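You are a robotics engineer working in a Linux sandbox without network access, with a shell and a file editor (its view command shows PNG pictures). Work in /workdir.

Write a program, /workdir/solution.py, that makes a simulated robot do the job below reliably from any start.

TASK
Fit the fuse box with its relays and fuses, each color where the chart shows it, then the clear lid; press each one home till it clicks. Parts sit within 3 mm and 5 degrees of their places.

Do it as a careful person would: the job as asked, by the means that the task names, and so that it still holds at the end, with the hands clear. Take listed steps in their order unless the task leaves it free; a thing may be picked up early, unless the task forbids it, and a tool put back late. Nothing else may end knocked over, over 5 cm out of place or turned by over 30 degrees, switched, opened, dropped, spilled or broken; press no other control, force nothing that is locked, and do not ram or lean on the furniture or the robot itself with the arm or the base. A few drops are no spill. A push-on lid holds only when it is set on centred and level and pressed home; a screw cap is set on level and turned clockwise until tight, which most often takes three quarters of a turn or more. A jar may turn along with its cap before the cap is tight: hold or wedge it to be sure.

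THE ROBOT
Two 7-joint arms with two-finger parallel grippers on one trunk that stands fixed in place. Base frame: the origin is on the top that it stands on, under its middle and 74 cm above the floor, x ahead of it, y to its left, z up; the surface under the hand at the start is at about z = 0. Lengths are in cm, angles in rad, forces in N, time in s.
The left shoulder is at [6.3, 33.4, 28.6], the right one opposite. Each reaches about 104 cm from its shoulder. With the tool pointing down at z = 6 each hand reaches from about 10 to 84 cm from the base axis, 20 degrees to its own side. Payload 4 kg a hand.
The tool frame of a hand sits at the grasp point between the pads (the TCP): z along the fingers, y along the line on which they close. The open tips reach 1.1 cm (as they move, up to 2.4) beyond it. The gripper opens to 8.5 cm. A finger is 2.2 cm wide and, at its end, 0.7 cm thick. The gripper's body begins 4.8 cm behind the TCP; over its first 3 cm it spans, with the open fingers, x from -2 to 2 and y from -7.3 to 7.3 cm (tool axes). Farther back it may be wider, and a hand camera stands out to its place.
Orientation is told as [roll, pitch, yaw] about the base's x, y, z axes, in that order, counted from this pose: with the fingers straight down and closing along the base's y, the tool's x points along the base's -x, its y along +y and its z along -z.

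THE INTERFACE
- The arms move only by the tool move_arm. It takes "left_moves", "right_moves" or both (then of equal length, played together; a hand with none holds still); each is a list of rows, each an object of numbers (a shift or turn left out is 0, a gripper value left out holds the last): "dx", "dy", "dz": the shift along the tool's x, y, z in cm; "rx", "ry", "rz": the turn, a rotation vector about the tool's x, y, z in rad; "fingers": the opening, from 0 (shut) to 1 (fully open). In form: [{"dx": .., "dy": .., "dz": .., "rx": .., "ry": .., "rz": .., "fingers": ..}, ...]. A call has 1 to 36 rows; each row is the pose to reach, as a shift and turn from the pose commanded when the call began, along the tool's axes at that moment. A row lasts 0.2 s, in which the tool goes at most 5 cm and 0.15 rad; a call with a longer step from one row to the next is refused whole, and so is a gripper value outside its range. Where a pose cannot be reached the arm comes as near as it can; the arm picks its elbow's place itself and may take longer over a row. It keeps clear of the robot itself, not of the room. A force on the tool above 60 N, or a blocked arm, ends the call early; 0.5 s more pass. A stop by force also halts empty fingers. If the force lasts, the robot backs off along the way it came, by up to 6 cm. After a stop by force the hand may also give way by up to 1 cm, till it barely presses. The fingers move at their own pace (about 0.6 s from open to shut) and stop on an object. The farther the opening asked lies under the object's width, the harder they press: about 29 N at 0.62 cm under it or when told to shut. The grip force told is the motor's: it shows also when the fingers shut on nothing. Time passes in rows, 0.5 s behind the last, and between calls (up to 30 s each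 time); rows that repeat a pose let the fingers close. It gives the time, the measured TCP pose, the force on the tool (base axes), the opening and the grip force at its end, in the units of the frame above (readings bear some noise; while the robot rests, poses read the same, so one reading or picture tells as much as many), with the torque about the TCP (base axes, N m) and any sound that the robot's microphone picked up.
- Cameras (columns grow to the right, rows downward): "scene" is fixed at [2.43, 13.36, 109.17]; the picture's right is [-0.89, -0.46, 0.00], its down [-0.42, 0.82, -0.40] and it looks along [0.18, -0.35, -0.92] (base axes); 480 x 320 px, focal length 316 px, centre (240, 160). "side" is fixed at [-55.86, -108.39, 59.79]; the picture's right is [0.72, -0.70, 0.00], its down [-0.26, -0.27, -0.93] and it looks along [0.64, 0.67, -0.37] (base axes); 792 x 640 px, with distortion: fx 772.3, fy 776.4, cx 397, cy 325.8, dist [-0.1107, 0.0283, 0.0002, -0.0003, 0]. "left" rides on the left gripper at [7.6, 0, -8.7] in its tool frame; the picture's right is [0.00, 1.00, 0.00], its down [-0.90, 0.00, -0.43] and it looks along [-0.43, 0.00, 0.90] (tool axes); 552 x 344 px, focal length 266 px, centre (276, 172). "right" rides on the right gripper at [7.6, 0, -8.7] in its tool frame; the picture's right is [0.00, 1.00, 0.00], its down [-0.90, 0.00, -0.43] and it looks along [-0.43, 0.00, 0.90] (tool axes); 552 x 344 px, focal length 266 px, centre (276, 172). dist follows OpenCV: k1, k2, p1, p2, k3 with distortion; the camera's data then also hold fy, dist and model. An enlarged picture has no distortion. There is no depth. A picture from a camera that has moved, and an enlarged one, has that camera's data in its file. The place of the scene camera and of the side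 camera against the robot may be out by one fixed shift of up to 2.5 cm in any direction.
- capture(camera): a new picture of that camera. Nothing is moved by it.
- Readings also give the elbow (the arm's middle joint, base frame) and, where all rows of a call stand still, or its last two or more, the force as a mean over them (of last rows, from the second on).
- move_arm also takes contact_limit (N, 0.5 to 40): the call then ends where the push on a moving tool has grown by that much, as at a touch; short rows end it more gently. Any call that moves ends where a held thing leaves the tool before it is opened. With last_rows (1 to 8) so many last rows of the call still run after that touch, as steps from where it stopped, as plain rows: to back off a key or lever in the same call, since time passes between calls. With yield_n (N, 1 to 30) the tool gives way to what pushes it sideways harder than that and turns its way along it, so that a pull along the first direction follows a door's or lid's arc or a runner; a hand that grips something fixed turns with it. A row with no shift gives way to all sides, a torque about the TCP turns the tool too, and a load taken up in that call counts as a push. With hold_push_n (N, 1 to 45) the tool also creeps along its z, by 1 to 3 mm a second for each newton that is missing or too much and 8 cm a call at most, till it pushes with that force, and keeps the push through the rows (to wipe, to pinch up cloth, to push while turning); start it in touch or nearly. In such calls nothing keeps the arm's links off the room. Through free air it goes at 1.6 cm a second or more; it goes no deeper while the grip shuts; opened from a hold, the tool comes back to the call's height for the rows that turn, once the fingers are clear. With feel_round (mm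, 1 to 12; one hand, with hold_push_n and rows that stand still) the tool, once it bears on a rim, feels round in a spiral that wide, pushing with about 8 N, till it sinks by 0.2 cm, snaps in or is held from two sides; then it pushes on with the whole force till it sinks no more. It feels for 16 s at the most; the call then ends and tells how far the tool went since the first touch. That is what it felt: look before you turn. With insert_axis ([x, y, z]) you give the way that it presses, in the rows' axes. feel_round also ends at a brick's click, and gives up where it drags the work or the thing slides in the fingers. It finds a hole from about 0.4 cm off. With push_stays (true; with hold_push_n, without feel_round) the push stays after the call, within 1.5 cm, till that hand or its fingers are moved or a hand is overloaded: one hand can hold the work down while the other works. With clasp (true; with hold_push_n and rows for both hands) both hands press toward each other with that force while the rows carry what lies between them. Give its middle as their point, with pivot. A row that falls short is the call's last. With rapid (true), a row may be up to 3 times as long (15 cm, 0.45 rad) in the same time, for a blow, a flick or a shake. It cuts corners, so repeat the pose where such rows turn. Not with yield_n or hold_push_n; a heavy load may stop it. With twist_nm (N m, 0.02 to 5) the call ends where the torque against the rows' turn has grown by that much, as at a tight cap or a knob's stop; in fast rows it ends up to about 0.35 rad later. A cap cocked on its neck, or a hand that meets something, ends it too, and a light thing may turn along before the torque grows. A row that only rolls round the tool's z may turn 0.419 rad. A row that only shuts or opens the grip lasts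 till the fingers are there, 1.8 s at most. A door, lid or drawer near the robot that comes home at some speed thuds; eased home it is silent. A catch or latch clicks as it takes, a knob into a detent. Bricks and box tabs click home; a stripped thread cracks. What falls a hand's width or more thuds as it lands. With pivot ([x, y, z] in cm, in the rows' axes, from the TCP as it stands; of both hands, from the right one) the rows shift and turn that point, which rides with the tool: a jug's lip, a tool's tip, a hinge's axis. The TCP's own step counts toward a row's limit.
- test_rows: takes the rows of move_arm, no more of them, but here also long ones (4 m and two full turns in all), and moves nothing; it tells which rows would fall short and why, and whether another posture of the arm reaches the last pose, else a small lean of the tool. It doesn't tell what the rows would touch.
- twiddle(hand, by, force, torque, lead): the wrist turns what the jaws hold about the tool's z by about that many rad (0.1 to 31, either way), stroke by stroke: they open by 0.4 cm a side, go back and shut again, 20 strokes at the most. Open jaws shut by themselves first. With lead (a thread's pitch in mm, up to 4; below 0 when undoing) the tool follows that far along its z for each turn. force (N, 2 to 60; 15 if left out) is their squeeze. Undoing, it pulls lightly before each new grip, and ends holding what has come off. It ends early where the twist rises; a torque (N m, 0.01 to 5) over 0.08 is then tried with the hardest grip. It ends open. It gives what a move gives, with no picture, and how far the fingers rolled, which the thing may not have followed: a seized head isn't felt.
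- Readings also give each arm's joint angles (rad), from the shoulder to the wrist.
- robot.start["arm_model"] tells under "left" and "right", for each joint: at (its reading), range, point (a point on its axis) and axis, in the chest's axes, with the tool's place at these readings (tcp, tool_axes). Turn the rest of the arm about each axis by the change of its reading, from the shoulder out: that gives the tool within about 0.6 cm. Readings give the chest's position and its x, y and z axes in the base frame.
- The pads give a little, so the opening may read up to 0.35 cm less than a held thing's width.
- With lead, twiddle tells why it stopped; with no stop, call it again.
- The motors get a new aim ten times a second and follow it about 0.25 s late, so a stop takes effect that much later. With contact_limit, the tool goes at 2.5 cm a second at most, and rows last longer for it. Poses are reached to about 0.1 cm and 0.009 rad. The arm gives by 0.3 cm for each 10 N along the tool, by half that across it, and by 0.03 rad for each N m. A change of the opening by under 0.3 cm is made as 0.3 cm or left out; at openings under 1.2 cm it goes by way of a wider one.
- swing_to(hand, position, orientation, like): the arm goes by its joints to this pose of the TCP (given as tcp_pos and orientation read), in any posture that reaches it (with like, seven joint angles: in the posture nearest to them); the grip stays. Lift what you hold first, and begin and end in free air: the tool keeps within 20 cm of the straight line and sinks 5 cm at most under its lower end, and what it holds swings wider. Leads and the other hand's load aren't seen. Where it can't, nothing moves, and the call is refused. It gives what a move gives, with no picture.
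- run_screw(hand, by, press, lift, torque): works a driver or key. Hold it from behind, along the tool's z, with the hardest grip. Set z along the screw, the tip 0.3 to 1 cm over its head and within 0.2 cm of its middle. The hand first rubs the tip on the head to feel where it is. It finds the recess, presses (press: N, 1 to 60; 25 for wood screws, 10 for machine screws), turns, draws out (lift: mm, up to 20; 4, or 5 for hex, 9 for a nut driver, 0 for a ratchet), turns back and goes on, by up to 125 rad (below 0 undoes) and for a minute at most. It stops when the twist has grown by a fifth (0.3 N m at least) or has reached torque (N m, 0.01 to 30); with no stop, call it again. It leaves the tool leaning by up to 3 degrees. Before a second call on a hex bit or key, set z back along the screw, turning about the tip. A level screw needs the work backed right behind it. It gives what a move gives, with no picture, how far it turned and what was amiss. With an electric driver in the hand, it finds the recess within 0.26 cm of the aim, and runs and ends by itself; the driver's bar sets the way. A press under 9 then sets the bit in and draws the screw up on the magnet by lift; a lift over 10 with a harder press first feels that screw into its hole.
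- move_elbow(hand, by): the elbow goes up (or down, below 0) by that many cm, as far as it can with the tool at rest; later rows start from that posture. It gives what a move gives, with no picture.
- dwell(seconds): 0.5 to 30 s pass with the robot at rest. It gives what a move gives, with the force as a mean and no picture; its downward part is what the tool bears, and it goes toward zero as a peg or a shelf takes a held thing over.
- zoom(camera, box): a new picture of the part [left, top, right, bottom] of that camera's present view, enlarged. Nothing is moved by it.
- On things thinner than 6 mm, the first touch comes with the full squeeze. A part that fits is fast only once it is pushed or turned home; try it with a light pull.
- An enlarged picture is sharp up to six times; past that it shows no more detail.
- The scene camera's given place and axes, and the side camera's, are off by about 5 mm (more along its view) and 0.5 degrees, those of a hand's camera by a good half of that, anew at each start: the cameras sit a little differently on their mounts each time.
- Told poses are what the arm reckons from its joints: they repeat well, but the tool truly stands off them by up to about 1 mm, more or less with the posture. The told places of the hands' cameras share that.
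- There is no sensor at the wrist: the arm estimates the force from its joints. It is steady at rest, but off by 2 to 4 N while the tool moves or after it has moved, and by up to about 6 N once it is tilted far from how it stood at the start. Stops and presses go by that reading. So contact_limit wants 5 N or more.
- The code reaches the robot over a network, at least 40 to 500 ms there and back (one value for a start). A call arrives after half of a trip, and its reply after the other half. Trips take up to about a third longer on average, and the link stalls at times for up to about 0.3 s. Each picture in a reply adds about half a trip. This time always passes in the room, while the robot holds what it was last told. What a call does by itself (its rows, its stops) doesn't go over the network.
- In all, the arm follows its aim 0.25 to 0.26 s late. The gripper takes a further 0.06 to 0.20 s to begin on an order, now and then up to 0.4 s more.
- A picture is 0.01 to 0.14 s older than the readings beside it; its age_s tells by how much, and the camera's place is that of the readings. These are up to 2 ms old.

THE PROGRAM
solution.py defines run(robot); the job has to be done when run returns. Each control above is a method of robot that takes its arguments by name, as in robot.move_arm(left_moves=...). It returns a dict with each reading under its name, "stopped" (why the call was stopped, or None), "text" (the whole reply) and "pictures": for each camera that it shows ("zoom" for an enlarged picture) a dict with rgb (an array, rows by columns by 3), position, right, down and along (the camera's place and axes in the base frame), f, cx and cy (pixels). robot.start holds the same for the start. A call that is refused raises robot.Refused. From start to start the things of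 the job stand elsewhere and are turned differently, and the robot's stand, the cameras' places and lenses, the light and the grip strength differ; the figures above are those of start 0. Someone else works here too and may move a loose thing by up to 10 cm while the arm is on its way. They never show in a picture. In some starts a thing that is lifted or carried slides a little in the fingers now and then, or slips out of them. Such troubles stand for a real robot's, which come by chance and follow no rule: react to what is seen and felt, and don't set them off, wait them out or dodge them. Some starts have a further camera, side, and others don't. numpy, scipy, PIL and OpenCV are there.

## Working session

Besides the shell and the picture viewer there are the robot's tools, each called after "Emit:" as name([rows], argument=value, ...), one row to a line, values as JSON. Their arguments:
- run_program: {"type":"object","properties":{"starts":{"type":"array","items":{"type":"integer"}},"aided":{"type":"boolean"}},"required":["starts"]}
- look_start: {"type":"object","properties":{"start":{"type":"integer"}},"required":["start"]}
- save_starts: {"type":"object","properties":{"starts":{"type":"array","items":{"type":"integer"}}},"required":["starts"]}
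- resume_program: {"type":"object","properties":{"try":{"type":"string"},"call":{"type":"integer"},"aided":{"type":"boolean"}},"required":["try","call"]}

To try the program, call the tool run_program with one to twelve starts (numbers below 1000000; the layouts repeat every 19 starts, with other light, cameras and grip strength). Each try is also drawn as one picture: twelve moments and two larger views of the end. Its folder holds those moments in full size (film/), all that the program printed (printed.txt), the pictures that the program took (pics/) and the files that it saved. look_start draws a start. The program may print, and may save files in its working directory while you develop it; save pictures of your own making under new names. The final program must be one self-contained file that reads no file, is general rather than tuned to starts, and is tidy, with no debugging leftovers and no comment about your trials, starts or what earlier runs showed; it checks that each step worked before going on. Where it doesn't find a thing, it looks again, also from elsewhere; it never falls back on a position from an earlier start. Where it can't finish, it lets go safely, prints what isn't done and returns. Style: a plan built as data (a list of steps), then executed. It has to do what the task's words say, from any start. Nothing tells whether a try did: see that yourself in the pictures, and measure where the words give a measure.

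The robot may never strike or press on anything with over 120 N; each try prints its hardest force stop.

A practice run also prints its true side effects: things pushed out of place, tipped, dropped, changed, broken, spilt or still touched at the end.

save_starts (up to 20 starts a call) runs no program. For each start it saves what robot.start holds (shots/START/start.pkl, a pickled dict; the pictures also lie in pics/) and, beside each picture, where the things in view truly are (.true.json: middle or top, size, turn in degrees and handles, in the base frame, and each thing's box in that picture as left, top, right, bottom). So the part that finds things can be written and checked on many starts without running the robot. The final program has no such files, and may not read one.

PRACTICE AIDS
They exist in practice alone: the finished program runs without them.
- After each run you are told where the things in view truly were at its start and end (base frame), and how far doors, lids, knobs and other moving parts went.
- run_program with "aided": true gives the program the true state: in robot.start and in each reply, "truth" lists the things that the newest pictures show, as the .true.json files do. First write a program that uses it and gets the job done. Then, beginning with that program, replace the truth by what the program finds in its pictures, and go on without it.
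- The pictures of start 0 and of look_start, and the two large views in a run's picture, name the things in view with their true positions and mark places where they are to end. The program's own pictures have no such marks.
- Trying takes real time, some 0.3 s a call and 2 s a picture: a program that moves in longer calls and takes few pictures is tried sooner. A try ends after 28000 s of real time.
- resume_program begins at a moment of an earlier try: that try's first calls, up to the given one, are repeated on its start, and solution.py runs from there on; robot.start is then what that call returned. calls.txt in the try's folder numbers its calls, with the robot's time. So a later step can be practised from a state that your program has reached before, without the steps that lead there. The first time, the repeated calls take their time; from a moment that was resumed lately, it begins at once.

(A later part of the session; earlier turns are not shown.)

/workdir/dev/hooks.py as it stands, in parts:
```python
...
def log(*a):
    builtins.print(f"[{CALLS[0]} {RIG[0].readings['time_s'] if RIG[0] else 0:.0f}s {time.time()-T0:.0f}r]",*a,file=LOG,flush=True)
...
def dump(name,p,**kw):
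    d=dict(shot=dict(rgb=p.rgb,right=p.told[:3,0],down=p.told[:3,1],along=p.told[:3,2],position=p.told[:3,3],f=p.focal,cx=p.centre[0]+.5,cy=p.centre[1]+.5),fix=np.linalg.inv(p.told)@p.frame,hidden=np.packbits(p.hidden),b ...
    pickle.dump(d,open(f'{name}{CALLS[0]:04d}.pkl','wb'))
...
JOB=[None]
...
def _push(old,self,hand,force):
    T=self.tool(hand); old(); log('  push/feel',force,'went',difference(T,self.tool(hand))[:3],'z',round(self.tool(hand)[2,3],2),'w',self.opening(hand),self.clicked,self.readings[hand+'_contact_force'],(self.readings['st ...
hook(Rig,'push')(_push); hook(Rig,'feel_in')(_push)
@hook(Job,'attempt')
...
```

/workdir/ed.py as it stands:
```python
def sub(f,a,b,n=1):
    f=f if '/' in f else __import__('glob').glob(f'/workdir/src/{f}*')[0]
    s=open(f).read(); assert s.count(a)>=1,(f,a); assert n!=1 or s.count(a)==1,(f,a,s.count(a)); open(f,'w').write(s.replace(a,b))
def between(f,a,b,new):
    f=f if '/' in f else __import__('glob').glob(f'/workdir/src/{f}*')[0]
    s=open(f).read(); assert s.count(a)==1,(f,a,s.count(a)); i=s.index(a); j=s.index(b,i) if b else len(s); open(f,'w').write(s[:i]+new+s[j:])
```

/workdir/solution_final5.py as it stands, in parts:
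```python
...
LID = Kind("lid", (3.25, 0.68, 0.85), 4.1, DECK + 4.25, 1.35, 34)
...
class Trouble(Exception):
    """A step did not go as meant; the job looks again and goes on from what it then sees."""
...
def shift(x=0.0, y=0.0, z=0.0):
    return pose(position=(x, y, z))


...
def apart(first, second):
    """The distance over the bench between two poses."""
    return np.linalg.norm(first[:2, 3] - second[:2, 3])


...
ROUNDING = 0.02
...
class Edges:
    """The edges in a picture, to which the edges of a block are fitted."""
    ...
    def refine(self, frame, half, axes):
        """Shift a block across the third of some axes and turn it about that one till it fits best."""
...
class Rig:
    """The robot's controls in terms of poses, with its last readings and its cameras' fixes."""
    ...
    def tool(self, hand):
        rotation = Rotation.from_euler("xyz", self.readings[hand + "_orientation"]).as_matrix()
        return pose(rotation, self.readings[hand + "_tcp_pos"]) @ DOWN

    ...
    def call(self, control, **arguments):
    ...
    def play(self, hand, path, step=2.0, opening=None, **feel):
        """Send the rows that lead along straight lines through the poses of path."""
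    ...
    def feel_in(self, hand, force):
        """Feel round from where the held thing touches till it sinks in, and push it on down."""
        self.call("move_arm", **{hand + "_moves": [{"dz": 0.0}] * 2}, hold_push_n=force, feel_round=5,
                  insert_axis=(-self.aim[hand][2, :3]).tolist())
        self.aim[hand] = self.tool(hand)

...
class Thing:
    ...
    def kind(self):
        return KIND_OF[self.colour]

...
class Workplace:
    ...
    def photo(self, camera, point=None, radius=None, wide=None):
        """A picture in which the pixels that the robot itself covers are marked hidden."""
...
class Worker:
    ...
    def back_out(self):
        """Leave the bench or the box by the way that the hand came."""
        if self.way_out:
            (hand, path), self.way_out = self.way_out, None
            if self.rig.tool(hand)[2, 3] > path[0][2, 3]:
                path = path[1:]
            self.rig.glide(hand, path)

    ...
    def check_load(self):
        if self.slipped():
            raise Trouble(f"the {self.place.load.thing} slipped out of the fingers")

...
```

View /workdir/pics/a.png

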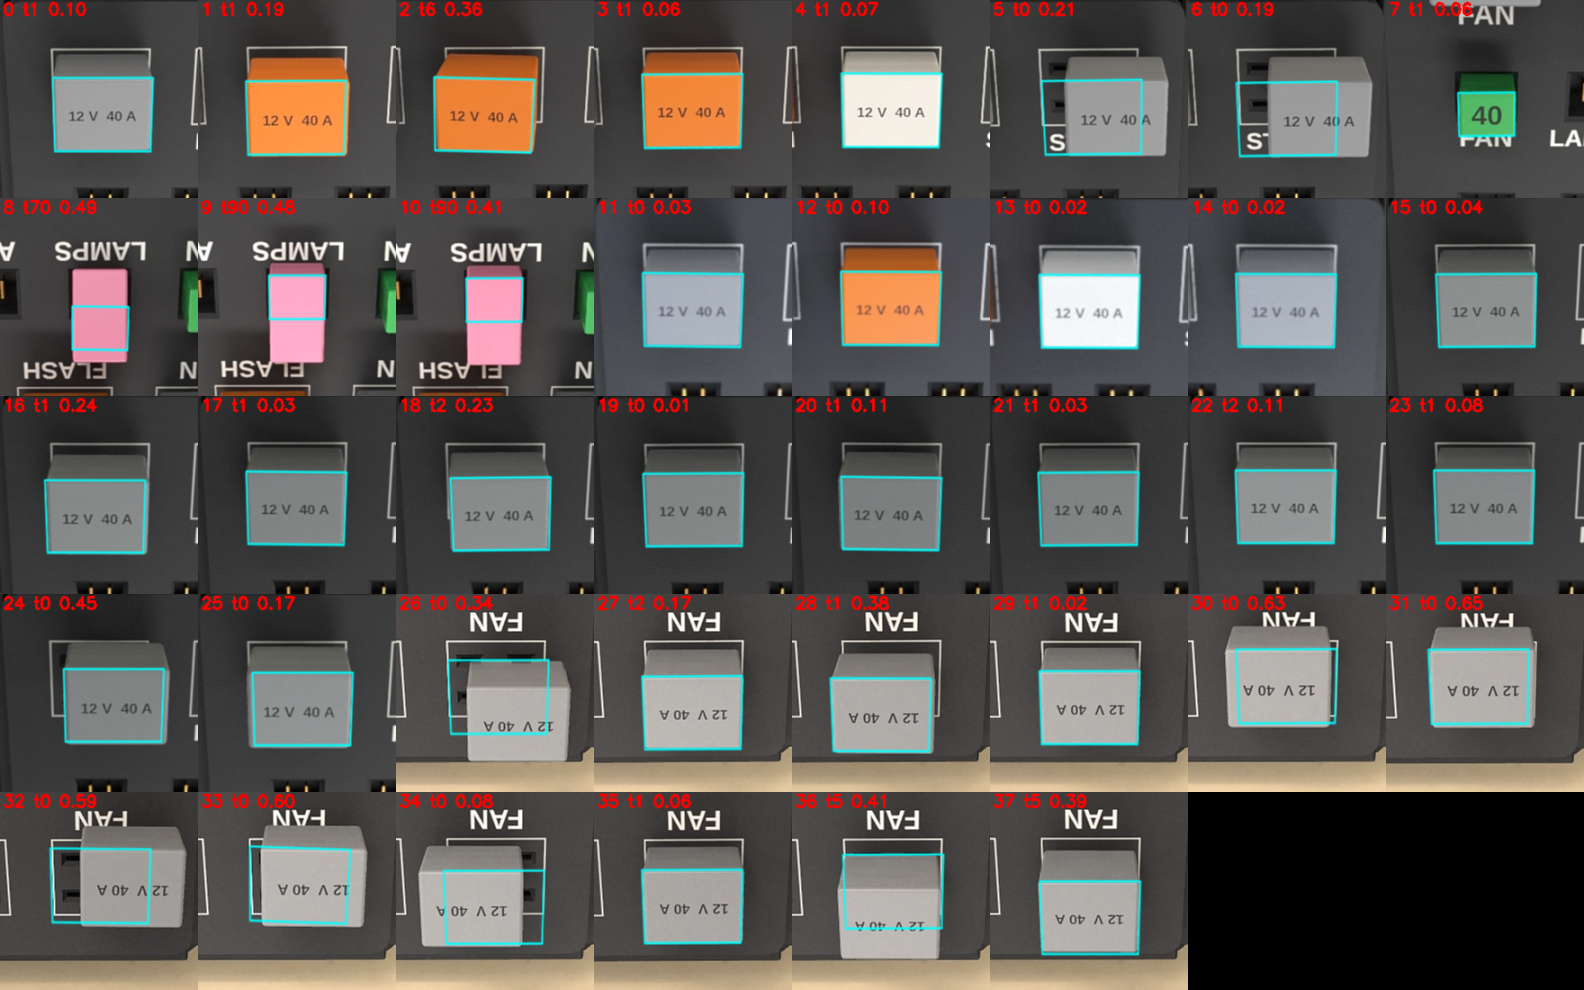

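```bash
cd /workdir; cat runs/0[23]*/log.txt 2>/dev/null | grep -o "heard .*" | sort | uniq -c; grep -B4 "heard.*pop" runs/03[0-2]*/log.txt runs/02[4-6]*/log.txt 2>/dev/null | cut -c1-190 | head -40
python3 - <<'P'
from ed import sub
sub('c_tparts','''def levelled(frame):''','''def askew(picture, kind, home):
    """Whether a part's top plainly lies off its place, as it does from a lean of about four degrees on."""
    top = home @ shift(z=kind.half[2])
    seen, fit = Edges(picture, top[:3, 3]).refine(top, (*kind.half[:2], 2 * ROUNDING), picture.frame)
    return fit > 0.45 and np.linalg.norm((seen - top)[:3, 3]) > 0.2


def levelled(frame):''')
sub('d_rig','''        self.clicked |= any(sound in str(reply.get("heard")) for sound in ("click", "snap"))
''','''        heard = str(reply.get("heard"))
        self.clicked = (self.clicked or "click" in heard or "snap" in heard) and "pop" not in heard
''')
sub('d_rig','''        """Feel round from where the held thing touches till it sinks in, and push it on down."""
        self.call("move_arm", **{hand + "_moves": [{"dz": 0.0}] * 2}, hold_push_n=force, feel_round=5,
                  insert_axis=(-self.aim[hand][2, :3]).tolist())
        self.aim[hand] = self.tool(hand)
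''','''        """Feel round from where the held thing touches till it sinks in, and push it on down.

        Tells whether the feeling came to an end; if not, the hand may be left bearing sideways.
        """
        reply = self.call("move_arm", **{hand + "_moves": [{"dz": 0.0}] * 2}, hold_push_n=force, feel_round=5,
                          insert_axis=(-self.aim[hand][2, :3]).tolist())
        self.aim[hand] = self.tool(hand)
        return bool(reply["stopped"])
''')
sub('h_work','''        if proud > sink - 0.3:
            rig.feel_in(hand, 24)
            proud = rig.tool(hand)[2, 3] - tool[2, 3]
        self.check_load()
        if not rig.clicked and (proud > sink - 0.3 or apart(rig.tool(hand), tool) > 0.7):
''','''        found = proud < sink - 0.3 or (rig.feel_in(hand, 24) and (rig.tool(hand) - tool)[2, 3] < sink - 0.3)
        self.check_load()
        if not (rig.clicked or (found and apart(rig.tool(hand), tool) < 0.7)):
''')
sub('h_work','''        place.fitted[socket] = thing
        self.back_out()
''','''        place.fitted[socket] = thing
        self.back_out()
        self.check_seat(socket)

    def check_seat(self, socket):
        """Count a thing that has clicked as loose again if it popped out or is seen to lean.

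        After several mishaps with a part, its click is believed rather than the picture.
        """
        place, (hand, _, home) = self.place, self.seatings[socket]
        seated = self.rig.clicked
        if seated and socket.kind is not LID and place.fitted[socket].mishaps < 5:
            seated = not askew(place.photo(hand, home[:3, 3], 5, place.photo(hand)), socket.kind, home)
        if not seated:
            place.loose.append(place.fitted.pop(socket))
            raise Trouble(f"the {place.loose[-1]} does not sit right")
''')
P
./mk; python3 lint.py
cat > dev/s4.py <<'P'
_askew=askew
FORCED={2:1,7:1}
def askew(p,kind,home):
    top = home @ shift(z=kind.half[2])
    seen, fit = Edges(p, top[:3, 3]).refine(top, (*kind.half[:2], 2 * ROUNDING), p.frame)
    c=[t for t in RIG[0].truth if t['name'].split()[-1] in('relay','fuse')]
    t=min(c,key=lambda t:np.linalg.norm(np.array(t['centre'][:2])-home[:2,3]))
    n=len(JOB[0].place.fitted)
    log('ASKEW',n,t['name'],t['centre'],'tilt',t['tilt'],'off %.2f fit %.2f'%(np.linalg.norm((seen-top)[:3,3]),fit))
    dump('seat',p,home=home,t=t)
    if FORCED.pop(n,0): log('FORCED'); return True
    return _askew(p,kind,home)
_feel=Rig.feel_in
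ONCE=[1]
def feel(self,hand,force):
    if ONCE and len(JOB[0].place.fitted)>=2:
        ONCE.pop(); log('FORCED timeout'); self.play(hand,[shift(.45,.2,-.15)@self.aim[hand]],.1); self.aim[hand]=self.tool(hand); return False
    return _feel(self,hand,force)
Rig.feel_in=feel
P
python3 - <<'P'
s=open('/workdir/dev/hooks.py').read()
s=s.replace("T=self.tool(hand); old(); log('  push/feel'","T=self.tool(hand); r=old(); log('  push/feel'").replace("(self.readings['stopped'] or '-')[29:60])\n","(self.readings['stopped'] or '-')[29:60]); return r\n")
open('/workdir/dev/hooks.py','w').write(s)
P
grep -n "push/feel" dev/hooks.py; ./mk dev/hooks.py dev/s4.py
```

```text
      6 heard pop
    997 heard snap
     64 heard thud
unused run
unused __str__
63:    T=self.tool(hand); r=old(); log('  push/feel',force,'went',difference(T,self.tool(hand))[:3],'z',round(self.tool(hand)[2,3],2),'w',self.opening(hand),self.clicked,self.readings[hand+'_contact_force'],(self.readings['stopped'] or '-')[29:60]); return r
```

```bash
cd /workdir; cat runs/02[3-6]*/log.txt runs/03[0-2]*/log.txt | grep "push/feel 24" | awk '{c=($0~/True/)?"click":"none"; s=$0; sub(/.*\] /,"",s); print c, "|", s}' | sed 's/^\(.*\)| *[):]* */\1| /' | cut -c1-34 | sort | uniq -c | sort -rn | head; cat runs/02[3-6]*/log.txt runs/03[0-2]*/log.txt | grep -A2 -E "push/feel 24.*\] $" | cut -c1-150 | head -60
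```

```text
    384 click | it sank and bears again, o
     10 none | 
      5 none | it sank and bears again, or
[127 261s 225r]   push/feel 24 went [-0.1  -0.01  0.51] z 7.51 w 3.05 False [-0.5, -0.1, 8.5] 
[128 265s 228r]   heard snap
[128 265s 228r]   push/feel 22 went [0.01 0.   0.18] z 7.33 w 3.05 True [1.9, -1.8, 0.5] : the force on the tool changed
--
[138 285s 255r]   push/feel 24 went [ 0.01 -0.02  0.49] z 7.49 w 3.01 False [-7.3, -3.7, 9.0] 
[139 288s 258r]   heard snap
[139 288s 258r]   push/feel 22 went [ 0.01 -0.01  0.37] z 7.12 w 3.04 True [0.5, 0.9, -0.7] ): the force on the tool change
--
[186 430s 381r]   push/feel 24 went [0.01 0.04 0.32] z 7.51 w 3.04 False [3.4, 2.4, 10.6] 
[187 433s 384r]   push/feel 22 went [0.01 0.   0.  ] z 7.51 w 3.04 False [-1.1, 1.0, 1.2] : the force on the tool changed
[190 437s 386r]   grip 0.0
--
[162 389s 398r]   push/feel 24 went [-0.04  0.03  0.39] z 7.63 w 3.01 False [-14.2, -5.1, 10.5] 
[163 393s 403r]   heard snap
[164 394s 403r]   push/feel 22 went [ 0.35 -0.01  0.91] z 6.71 w 3.04 True [-10.7, -5.4, 9.8] 
--
[181 420s 394r]   push/feel 24 went [ 0.08 -0.01  0.51] z 7.33 w 3.0 False [0.0, -2.0, 5.1] 
[182 423s 397r]   heard snap
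[182 423s 397r]   push/feel 22 went [-0.02  0.01  0.19] z 7.14 w 3.0 True [2.1, -1.0, 1.4] ): the force on the tool change
--
[1484 3070s 2637r]   push/feel 24 went [-0.15 -0.05  0.45] z 10.27 w 1.41 False [4.9, -2.5, 3.7] 
[1485 3075s 2640r]   heard snap
[1485 3075s 2640r]   push/feel 34 went [-0.04 -0.03  0.14] z 10.13 w 1.41 True [1.7, -2.0, 0.9] ): the force on the tool change
--
[135 328s 287r]   push/feel 24 went [-0.14  0.07  0.53] z 7.57 w 3.04 False [-16.5, 4.6, 7.7] 
[136 331s 290r]   push/feel 22 went [-0.19 -0.02  0.24] z 7.33 w 3.04 False [0.3, -0.8, -0.5] ): the force on the tool change
[139 336s 293r]   grip 0.0
--
[145 322s 259r]   push/feel 24 went [0.01 0.02 0.39] z 7.42 w 3.04 False [-2.9, -0.3, 3.6] 
[146 327s 265r]   heard snap
[146 327s 265r]   push/feel 22 went [-0.01 -0.03  0.37] z 7.05 w 3.04 True [1.1, 0.9, 0.8] ): the force on the tool change
--
[238 558s 462r]   push/feel 24 went [0.03 0.   0.51] z 7.35 w 3.04 False [-4.4, 0.9, 7.6] 
[239 562s 466r]   heard snap
[239 562s 466r]   push/feel 22 went [-0.06 -0.    0.38] z 6.97 w 3.04 True [-2.8, 1.5, -0.5] ): the force on the tool change
--
[186 353s 322r]   push/feel 24 went [0.02 0.03 0.4 ] z 7.46 w 3.0 False [-2.4, 3.2, 4.5] 
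[187 356s 325r]   push/feel 22 went [-0.    0.01 -0.01] z 7.47 w 3.0 False [2.0, 1.5, 0.9] ): the force on the tool change
[190 360s 328r]   grip 0.0
```

Emit:
run_program(starts=[171,172,173,174], aided=true)

```text
start 171: the program ran to its end; ended at 2283 s after 941 calls; force stops 0; side effects: none; picture: runs/040_start171/film.png
truly, at the start (base frame, cm): green fuse middle [32.4, -30.2, 0.7], turned 127.0 degrees; pink fuse middle [36.0, -22.3, 0.7], turned 175.0 degrees; red fuse middle [19.4, -8.3, 0.7], turned 96.0 degrees; blue fuse middle [16.9, -57.3, 0.7], turned -128.0 degrees; yellow fuse middle [14.9, -0.5, 0.7], turned 38.0 degrees; blue fuse middle [44.5, -45.3, 0.7], turned 147.0 degrees; pink fuse middle [19.2, -27.3, 0.7], turned -5.0 degrees; yellow fuse middle [34.5, -42.2, 0.7], turned -2.0 degrees; red fuse middle [39.7, -11.1, 0.7], turned -45.0 degrees; green fuse middle [45.0, -17.7, 0.7], turned -94.0 degrees; gray relay middle [15.7, 4.9, 1.2], turned -90.0 degrees; orange relay middle [11.6, -14.3, 1.2], turned -142.0 degrees; white relay middle [18.9, 13.4, 1.2], turned 20.0 degrees; gray relay middle [41.9, 2.4, 1.2], turned -59.0 degrees; clear lid middle [35.7, 22.1, 2.9], turned -107.0 degrees; fuse chart middle [60.1, -12.9, 13.3], turned -94.0 degrees
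truly, at the end (base frame, cm): green fuse middle [24.4, -15.2, 4.2], turned -90.0 degrees; pink fuse middle [28.8, -4.4, 4.2], turned -90.0 degrees; red fuse middle [24.4, -11.6, 4.2], turned -90.0 degrees; blue fuse middle [24.4, -0.8, 4.2], turned -90.0 degrees; yellow fuse middle [28.8, -15.2, 4.2], turned -90.0 degrees; blue fuse middle [28.8, -11.6, 4.2], turned -90.0 degrees; pink fuse middle [24.4, -4.4, 4.2], turned -90.0 degrees; yellow fuse middle [24.4, -8.0, 4.2], turned -90.0 degrees; red fuse middle [28.8, -8.0, 4.2], turned -90.0 degrees; green fuse middle [28.8, -0.8, 4.2], turned -90.0 degrees; gray relay middle [33.5, -15.2, 4.8], turned -90.0 degrees; orange relay middle [33.5, -5.6, 4.8], turned -90.0 degrees; white relay middle [33.5, -10.4, 4.8], turned -90.0 degrees; gray relay middle [33.5, -0.8, 4.8], turned -90.0 degrees; clear lid middle [29.0, -8.0, 6.2], turned -90.0 degrees
All parts and the lid have clicked home.

start 172: the program ran to its end; ended at 2554 s after 1199 calls; force stops 0; side effects: none; picture: runs/040_start172/film.png
truly, at the start (base frame, cm): green fuse middle [24.0, -48.6, 0.7], turned -20.0 degrees; pink fuse middle [2.3, -21.5, 0.7], turned -64.0 degrees; red fuse middle [28.9, -27.5, 0.7], turned 75.0 degrees; blue fuse middle [40.5, -47.6, 0.7], turned 118.0 degrees; yellow fuse middle [14.7, -20.4, 0.7], turned -116.0 degrees; blue fuse middle [32.8, -34.9, 0.7], turned 170.0 degrees; pink fuse middle [19.6, -36.4, 0.7], turned 43.0 degrees; yellow fuse middle [34.7, -10.7, 0.7], turned 177.0 degrees; red fuse middle [20.9, -41.7, 0.7], turned -61.0 degrees; green fuse middle [31.0, -54.9, 0.7], turned 69.0 degrees; gray relay middle [2.3, 17.6, 1.2], turned 20.0 degrees; orange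 relay middle [12.1, -15.2, 1.2], turned -30.0 degrees; white relay middle [17.0, 21.9, 1.2], turned 124.0 degrees; gray relay middle [7.1, 8.0, 1.2], turned -105.0 degrees; clear lid middle [39.6, 17.2, 2.9], turned -95.0 degrees; fuse chart middle [48.2, -17.8, 13.3], turned -93.0 degrees
truly, at the end (base frame, cm): green fuse middle [23.8, -0.8, 4.2], turned -90.0 degrees; pink fuse middle [23.8, -4.4, 4.2], turned -90.0 degrees; red fuse middle [23.8, -8.0, 4.2], turned -90.0 degrees; blue fuse middle [19.4, -0.8, 4.2], turned -90.0 degrees; yellow fuse middle [23.8, -15.2, 4.2], turned -90.0 degrees; blue fuse middle [23.8, -11.6, 4.2], turned -90.0 degrees; pink fuse middle [19.4, -4.4, 4.2], turned -90.0 degrees; yellow fuse middle [19.4, -8.0, 4.2], turned -90.0 degrees; red fuse middle [19.4, -11.6, 4.2], turned -90.0 degrees; green fuse middle [19.4, -15.2, 4.2], turned -90.0 degrees; gray relay middle [28.5, -15.2, 4.8], turned -90.0 degrees; orange relay middle [28.5, -5.6, 4.9], turned -90.0 degrees; white relay middle [28.5, -10.4, 4.8], turned -90.0 degrees; gray relay middle [28.5, -0.8, 4.8], turned -90.0 degrees; clear lid middle [24.0, -8.0, 6.2], turned -90.0 degrees
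All parts and the lid have clicked home.

start 173: the program ran to its end; ended at 2279 s after 956 calls; force stops 0; side effects: none; picture: runs/040_start173/film.png
truly, at the start (base frame, cm): green fuse middle [28.4, -20.7, 0.7], turned -114.0 degrees; pink fuse middle [31.7, -2.0, 0.7], turned 110.0 degrees; red fuse middle [1.8, -23.5, 0.7], turned -37.0 degrees; blue fuse middle [21.6, -20.9, 0.7], turned -23.0 degrees; yellow fuse middle [29.8, 27.9, 0.7], turned 55.0 degrees; blue fuse middle [13.3, 0.2, 0.7], turned 152.0 degrees; pink fuse middle [33.1, 11.7, 0.7], turned -83.0 degrees; yellow fuse middle [26.2, -7.1, 0.7], turned 169.0 degrees; red fuse middle [9.3, 5.3, 0.7], turned 157.0 degrees; green fuse middle [5.0, -7.5, 0.7], turned -30.0 degrees; gray relay middle [23.4, 36.1, 1.2], turned -16.0 degrees; orange relay middle [6.7, 50.1, 1.2], turned 42.0 degrees; white relay middle [32.3, 35.5, 1.2], turned -101.0 degrees; gray relay middle [7.0, 11.2, 1.2], turned 166.0 degrees; clear lid middle [40.4, 53.1, 2.9], turned 57.0 degrees; fuse chart middle [51.1, 11.0, 13.3], turned -84.0 degrees
truly, at the end (base frame, cm): green fuse middle [14.4, 9.8, 4.2], turned -90.0 degrees; pink fuse middle [14.4, 20.6, 4.2], turned -91.0 degrees; red fuse middle [14.4, 13.4, 4.2], turned -90.0 degrees; blue fuse middle [14.4, 24.2, 4.2], turned -90.0 degrees; yellow fuse middle [18.8, 9.8, 4.2], turned -90.0 degrees; blue fuse middle [18.8, 13.4, 4.2], turned -90.0 degrees; pink fuse middle [18.8, 20.6, 4.2], turned -90.0 degrees; yellow fuse middle [14.4, 17.0, 4.2], turned -90.0 degrees; red fuse middle [18.8, 17.0, 4.2], turned -90.0 degrees; green fuse middle [18.8, 24.2, 4.2], turned -90.0 degrees; gray relay middle [23.5,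 9.8, 4.8], turned -90.0 degrees; orange relay middle [23.5, 19.4, 4.8], turned -90.0 degrees; white relay middle [23.5, 14.6, 4.8], turned -90.0 degrees; gray relay middle [23.5, 24.2, 4.8], turned -90.0 degrees; clear lid middle [19.0, 17.0, 6.2], turned 90.0 degrees
All parts and the lid have clicked home.

start 174: the program ran to its end; ended at 2321 s after 1133 calls; force stops 0; side effects: none; picture: runs/040_start174/film.png
truly, at the start (base frame, cm): green fuse middle [29.0, 22.5, 0.7], turned -57.0 degrees; pink fuse middle [33.6, 8.5, 0.7], turned 22.0 degrees; red fuse middle [10.2, 5.5, 0.7], turned 149.0 degrees; blue fuse middle [12.0, 22.5, 0.7], turned -121.0 degrees; yellow fuse middle [43.4, -4.4, 0.7], turned 114.0 degrees; blue fuse middle [67.9, 12.7, 0.7], turned 153.0 degrees; pink fuse middle [11.6, -2.7, 0.7], turned -152.0 degrees; yellow fuse middle [29.2, 10.6, 0.7], turned 37.0 degrees; red fuse middle [38.4, 24.2, 0.7], turned -114.0 degrees; green fuse middle [17.8, -2.1, 0.7], turned 113.0 degrees; gray relay middle [66.9, -0.9, 1.2], turned 62.0 degrees; orange relay middle [74.7, 15.6, 1.2], turned -85.0 degrees; white relay middle [72.8, 28.6, 1.2], turned -161.0 degrees; gray relay middle [53.8, -3.7, 1.2], turned 79.0 degrees; clear lid middle [82.4, -14.2, 2.9], turned -101.0 degrees; fuse chart middle [46.8, -21.1, 13.3], turned 180.0 degrees
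truly, at the end (base frame, cm): green fuse middle [59.2, 6.2, 4.2], turned 180.0 degrees; pink fuse middle [55.6, 6.2, 4.2], turned -180.0 degrees; red fuse middle [48.4, 10.6, 4.2], turned 180.0 degrees; blue fuse middle [59.2, 10.6, 4.2], turned 180.0 degrees; yellow fuse middle [44.8, 6.2, 4.2], turned 179.0 degrees; blue fuse middle [48.4, 6.2, 4.2], turned -180.0 degrees; pink fuse middle [55.6, 10.6, 4.2], turned -180.0 degrees; yellow fuse middle [52.0, 10.6, 4.2], turned 180.0 degrees; red fuse middle [52.0, 6.2, 4.2], turned 180.0 degrees; green fuse middle [44.8, 10.6, 4.2], turned 180.0 degrees; gray relay middle [44.8, 1.5, 4.8], turned 180.0 degrees; orange relay middle [54.4, 1.6, 4.9], turned -180.0 degrees; white relay middle [49.6, 1.5, 4.8], turned 180.0 degrees; gray relay middle [59.2, 1.5, 4.8], turned 180.0 degrees; clear lid middle [52.0, 6.0, 6.2], turned 0.0 degrees
All parts and the lid have clicked home.
```

```bash
cd /workdir; for s in 171 172 173 174; do grep -E "ASKEW|FORCED|PRINT|EXC|heard.*pop|push/feel 24.*\] $" runs/040_start$s/log.txt | cut -c1-150; echo; done
```

```text
[113 272s 214r] ASKEW 1 gray relay [33.5, -0.8, 4.8] tilt 0 off 0.03 fit 0.79
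[133 318s 247r] PRINT fit socket 2: the fingers did not close on the orange relay
[136 323s 251r] PRINT fit socket 2: the orange relay is not where it was
[206 472s 348r] ASKEW 2 orange relay [33.5, -5.6, 4.8] tilt 0 off 0.05 fit 0.81
[206 472s 348r] FORCED
[206 472s 348r] PRINT fit socket 2: the orange relay does not sit right
[214 494s 360r]   heard pop
[238 545s 396r] ASKEW 2 orange relay [33.5, -5.6, 4.8] tilt 0 off 0.05 fit 0.80
[286 678s 482r] FORCED timeout
[287 680s 483r] PRINT fit socket 3: the white relay did not go into its socket
[316 747s 522r] ASKEW 3 white relay [33.5, -10.4, 4.8] tilt 0 off 0.05 fit 0.69
[368 887s 598r] ASKEW 4 gray relay [33.5, -15.2, 4.8] tilt 0 off 0.01 fit 0.85
[418 1019s 681r] ASKEW 5 green fuse [28.8, -0.8, 4.2] tilt 0 off 0.05 fit 0.65
[468 1133s 745r] ASKEW 6 pink fuse [28.8, -4.4, 4.2] tilt 0 off 0.07 fit 0.68
[521 1264s 819r] ASKEW 7 red fuse [28.8, -8.0, 4.2] tilt 1 off 0.03 fit 0.64
[521 1264s 819r] FORCED
[521 1264s 819r] PRINT fit socket 7: the red fuse does not sit right
[529 1282s 828r]   heard pop
[553 1326s 856r] ASKEW 7 red fuse [28.8, -8.0, 4.2] tilt 0 off 0.09 fit 0.55
[603 1441s 919r] ASKEW 8 blue fuse [28.8, -11.6, 4.2] tilt 0 off 0.06 fit 0.67
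[652 1575s 991r] ASKEW 9 yellow fuse [28.8, -15.2, 4.2] tilt 1 off 0.08 fit 0.55
[706 1709s 1063r] ASKEW 10 blue fuse [24.4, -0.8, 4.2] tilt 0 off 0.04 fit 0.71
[761 1852s 1137r] ASKEW 11 pink fuse [24.4, -4.4, 4.2] tilt 1 off 0.05 fit 0.56
[813 1987s 1205r] ASKEW 12 yellow fuse [24.4, -8.0, 4.2] tilt 1 off 0.03 fit 0.66
[877 2139s 1288r] ASKEW 13 red fuse [24.4, -11.6, 4.2] tilt 0 off 0.02 fit 0.57
[913 2224s 1335r] ASKEW 14 green fuse [24.4, -15.2, 4.2] tilt 1 off 0.06 fit 0.71
[937 2283s 1366r] PRINT All parts and the lid have clicked home.

[109 248s 204r] PRINT fit socket 1: the right hand did not get there: stopped (right hand): the held thing left the tool; the commanded pose is now th
[146 319s 262r]   push/feel 24 went [ 0.11 -0.04  0.54] z 7.36 w 3.04 False [0.0, -2.5, 9.9] 
[146 319s 262r] PRINT fit socket 1: the gray relay did not go into its socket
[195 396s 321r] ASKEW 1 gray relay [28.5, -0.8, 4.8] tilt 0 off 0.03 fit 0.76
[209 432s 341r] PRINT fit socket 2: the fingers did not close on the orange relay
[212 438s 344r] PRINT fit socket 2: the orange relay is not where it was
[292 599s 461r] ASKEW 2 orange relay [28.5, -5.6, 4.8] tilt 0 off 0.05 fit 0.84
[292 599s 461r] FORCED
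[292 599s 461r] PRINT fit socket 2: the orange relay does not sit right
[300 616s 472r]   heard pop
[325 671s 507r] ASKEW 2 orange relay [28.5, -5.6, 4.9] tilt 2 off 0.10 fit 0.76
[366 784s 569r] ASKEW 3 white relay [28.5, -10.4, 4.8] tilt 0 off 0.04 fit 0.87
[410 899s 637r] FORCED timeout
[411 901s 639r] PRINT fit socket 4: the gray relay did not go into its socket
[440 959s 681r] ASKEW 4 gray relay [28.5, -15.2, 4.8] tilt 0 off 0.05 fit 0.76
[491 1069s 747r] ASKEW 5 green fuse [23.8, -0.8, 4.2] tilt 0 off 0.06 fit 0.68
[547 1202s 822r] ASKEW 6 pink fuse [23.8, -4.4, 4.2] tilt 0 off 0.05 fit 0.71
[575 1281s 865r] PRINT fit socket 7: the right hand did not get there: stopped (right hand): the held thing left the tool; the commanded pose is now t
[635 1381s 928r] ASKEW 7 red fuse [23.8, -8.0, 4.2] tilt 0 off 0.14 fit 0.59
[635 1381s 928r] FORCED
[635 1381s 928r] PRINT fit socket 7: the red fuse does not sit right
[662 1416s 949r]   heard pop
[687 1459s 976r] ASKEW 7 red fuse [23.8, -8.0, 4.2] tilt 0 off 0.06 fit 0.61
[726 1547s 1027r] ASKEW 8 blue fuse [23.8, -11.6, 4.2] tilt 1 off 0.10 fit 0.69
[754 1626s 1071r] PRINT fit socket 9: the right hand did not get there: stopped (right hand): the held thing left the tool; the commanded pose is now 
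[827 1763s 1151r] ASKEW 9 yellow fuse [23.8, -15.2, 4.2] tilt 0 off 0.05 fit 0.63
[885 1889s 1220r] ASKEW 10 blue fuse [19.4, -0.8, 4.2] tilt 0 off 0.08 fit 0.74
[915 1951s 1253r] PRINT fit socket 11: the right hand did not get there: stopped (right hand): the held thing left the tool; the commanded pose is now
[954 2012s 1290r] ASKEW 11 pink fuse [19.4, -4.4, 4.2] tilt 1 off 0.06 fit 0.63
[983 2076s 1323r] PRINT fit socket 12: the right hand did not get there: stopped (right hand): the held thing left the tool; the commanded pose is now
[1057 2220s 1436r] ASKEW 12 yellow fuse [19.4, -8.0, 4.2] tilt 0 off 0.09 fit 0.63
[1111 2345s 1537r] ASKEW 13 red fuse [19.4, -11.6, 4.2] tilt 0 off 0.09 fit 0.63
[1169 2478s 1640r] ASKEW 14 green fuse [19.4, -15.2, 4.2] tilt 0 off 0.05 fit 0.63
[1174 2487s 1646r] PRINT fit the lid: the lid is not where it was
[1197 2554s 1693r] PRINT All parts and the lid have clicked home.

[119 269s 216r] ASKEW 1 gray relay [23.5, 24.2, 4.8] tilt 0 off 0.03 fit 0.78
[150 370s 284r] PRINT fit socket 2: the fingers did not close on the orange relay
[153 376s 287r] PRINT fit socket 2: the orange relay is not where it was
[214 503s 372r] ASKEW 2 orange relay [23.5, 19.4, 4.8] tilt 0 off 0.09 fit 0.75
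[214 503s 372r] FORCED
[214 503s 372r] PRINT fit socket 2: the orange relay does not sit right
[222 522s 385r]   heard pop
[246 570s 418r] ASKEW 2 orange relay [23.5, 19.4, 4.8] tilt 0 off 0.02 fit 0.88
[301 701s 508r] FORCED timeout
[302 703s 509r] PRINT fit socket 3: the white relay did not go into its socket
[331 768s 547r] ASKEW 3 white relay [23.5, 14.6, 4.8] tilt 0 off 0.03 fit 0.68
[383 896s 623r] ASKEW 4 gray relay [23.5, 9.8, 4.8] tilt 0 off 0.02 fit 0.73
[443 1046s 721r] ASKEW 5 green fuse [18.8, 24.2, 4.2] tilt 0 off 0.09 fit 0.57
[494 1165s 792r] ASKEW 6 pink fuse [18.8, 20.6, 4.2] tilt 0 off 0.09 fit 0.65
[550 1300s 870r] ASKEW 7 red fuse [18.8, 17.0, 4.2] tilt 0 off 0.09 fit 0.67
[550 1300s 870r] FORCED
[550 1300s 870r] PRINT fit socket 7: the red fuse does not sit right
[558 1318s 879r]   heard pop
[583 1363s 905r] ASKEW 7 red fuse [18.8, 17.0, 4.2] tilt 0 off 0.13 fit 0.58
[633 1476s 969r] ASKEW 8 blue fuse [18.8, 13.4, 4.2] tilt 0 off 0.07 fit 0.66
[687 1596s 1039r] ASKEW 9 yellow fuse [18.8, 9.8, 4.2] tilt 0 off 0.10 fit 0.62
[742 1743s 1133r] ASKEW 10 blue fuse [14.4, 24.2, 4.2] tilt 1 off 0.07 fit 0.68
[795 1882s 1215r] ASKEW 11 pink fuse [14.4, 20.6, 4.2] tilt 0 off 0.12 fit 0.69
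[831 1966s 1262r] ASKEW 12 yellow fuse [14.4, 17.0, 4.2] tilt 0 off 0.04 fit 0.56
[882 2090s 1326r] ASKEW 13 red fuse [14.4, 13.4, 4.2] tilt 0 off 0.07 fit 0.63
[927 2207s 1402r] ASKEW 14 green fuse [14.4, 9.8, 4.2] tilt 0 off 0.11 fit 0.67
[954 2279s 1463r] PRINT All parts and the lid have clicked home.

[124 270s 216r] ASKEW 1 gray relay [59.2, 1.5, 4.8] tilt 0 off 0.07 fit 0.75
[174 393s 305r] ASKEW 2 orange relay [54.4, 1.5, 4.8] tilt 0 off 0.05 fit 0.81
[174 393s 305r] FORCED
[174 393s 305r] PRINT fit socket 2: the orange relay does not sit right
[182 411s 315r]   heard pop
[207 466s 350r] ASKEW 2 orange relay [54.4, 1.6, 4.9] tilt 3 off 0.13 fit 0.78
[243 555s 413r] ASKEW 3 white relay [49.6, 1.5, 4.8] tilt 0 off 0.04 fit 0.80
[292 681s 497r] ASKEW 4 gray relay [44.8, 1.5, 4.8] tilt 0 off 0.03 fit 0.78
[308 721s 517r] PRINT fit socket 5: the right hand did not get there: stopped (right hand): the held thing left the tool; the commanded pose is now th
[382 862s 608r] ASKEW 5 green fuse [59.2, 6.2, 4.2] tilt 0 off 0.07 fit 0.58
[426 964s 675r] ASKEW 6 pink fuse [55.6, 6.2, 4.2] tilt 1 off 0.03 fit 0.72
[467 1063s 730r] PRINT fit socket 7: the right hand did not get there: stopped in row 4 (right hand): the held thing left the tool; the commanded pose
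[510 1118s 771r] ASKEW 7 red fuse [52.0, 6.2, 4.2] tilt 0 off 0.06 fit 0.59
[510 1118s 771r] FORCED
[510 1118s 771r] PRINT fit socket 7: the red fuse does not sit right
[539 1150s 794r]   heard pop
[564 1192s 823r] ASKEW 7 red fuse [52.0, 6.2, 4.2] tilt 0 off 0.09 fit 0.57
[577 1216s 838r] PRINT fit socket 8: the left hand did not get there: stopped (left hand): the held thing left the tool; the commanded pose is now the
[632 1316s 904r] ASKEW 8 blue fuse [48.4, 6.2, 4.2] tilt 0 off 0.05 fit 0.66
[673 1417s 964r] PRINT fit socket 9: the left hand did not get there: stopped (left hand): the held thing left the tool; the commanded pose is now the
[752 1565s 1064r] ASKEW 9 yellow fuse [44.8, 6.2, 4.2] tilt 0 off 0.06 fit 0.60
[799 1676s 1127r] FORCED timeout
[800 1678s 1128r] PRINT fit socket 10: the blue fuse did not go into its socket
[829 1740s 1165r] ASKEW 10 blue fuse [59.2, 10.6, 4.2] tilt 0 off 0.03 fit 0.69
[888 1874s 1244r] ASKEW 11 pink fuse [55.6, 10.6, 4.2] tilt 0 off 0.03 fit 0.60
[929 1966s 1293r] ASKEW 12 yellow fuse [52.0, 10.6, 4.2] tilt 1 off 0.08 fit 0.58
[967 2044s 1336r] ASKEW 13 red fuse [48.4, 10.6, 4.2] tilt 0 off 0.03 fit 0.53
[1005 2119s 1380r] ASKEW 14 green fuse [44.8, 10.6, 4.2] tilt 0 off 0.04 fit 0.63
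[1030 2158s 1422r] PRINT fit the lid: the right hand did not get there: stopped in row 7 (right hand): the held thing left the tool; the commanded pos
[1073 2210s 1477r] PRINT fit the lid: the right hand did not get there: stopped in row 6 (right hand): the held thing left the tool; the commanded pos
[1132 2321s 1564r] PRINT All parts and the lid have clicked home.
```

```bash
cd /workdir; ./mk; python3 lint.py; cp solution.py solution_final6.py; rm -rf src_final6; cp -r src src_final6; diff solution_final5.py solution.py; grep -n -i -E "truth|open\(|pickle|start [0-9]|trial" solution.py
```

```text
unused run
unused __str__
903a904,910
> def askew(picture, kind, home):
>     """Whether a part's top plainly lies off its place, as it does from a lean of about four degrees on."""
>     top = home @ shift(z=kind.half[2])
>     seen, fit = Edges(picture, top[:3, 3]).refine(top, (*kind.half[:2], 2 * ROUNDING), picture.frame)
>     return fit > 0.45 and np.linalg.norm((seen - top)[:3, 3]) > 0.2
> 
> 
1024c1031,1032
<         self.clicked |= any(sound in str(reply.get("heard")) for sound in ("click", "snap"))
---
>         heard = str(reply.get("heard"))
>         self.clicked = (self.clicked or "click" in heard or "snap" in heard) and "pop" not in heard
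1098,1100c1106,1111
<         """Feel round from where the held thing touches till it sinks in, and push it on down."""
<         self.call("move_arm", **{hand + "_moves": [{"dz": 0.0}] * 2}, hold_push_n=force, feel_round=5,
<                   insert_axis=(-self.aim[hand][2, :3]).tolist())
---
>         """Feel round from where the held thing touches till it sinks in, and push it on down.
> 
>         Tells whether the feeling came to an end; if not, the hand may be left bearing sideways.
>         """
>         reply = self.call("move_arm", **{hand + "_moves": [{"dz": 0.0}] * 2}, hold_push_n=force, feel_round=5,
>                           insert_axis=(-self.aim[hand][2, :3]).tolist())
1101a1113
>         return bool(reply["stopped"])
2047,2049c2059
<         if proud > sink - 0.3:
<             rig.feel_in(hand, 24)
<             proud = rig.tool(hand)[2, 3] - tool[2, 3]
---
>         found = proud < sink - 0.3 or (rig.feel_in(hand, 24) and (rig.tool(hand) - tool)[2, 3] < sink - 0.3)
2051c2061
<         if not rig.clicked and (proud > sink - 0.3 or apart(rig.tool(hand), tool) > 0.7):
---
>         if not (rig.clicked or (found and apart(rig.tool(hand), tool) < 0.7)):
2060a2071,2084
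>         self.check_seat(socket)
> 
>     def check_seat(self, socket):
>         """Count a thing that has clicked as loose again if it popped out or is seen to lean.
> 
>         After several mishaps with a part, its click is believed rather than the picture.
>         """
>         place, (hand, _, home) = self.place, self.seatings[socket]
>         seated = self.rig.clicked
>         if seated and socket.kind is not LID and place.fitted[socket].mishaps < 5:
>             seated = not askew(place.photo(hand, home[:3, 3], 5, place.photo(hand)), socket.kind, home)
>         if not seated:
>             place.loose.append(place.fitted.pop(socket))
>             raise Trouble(f"the {place.loose[-1]} does not sit right")
```

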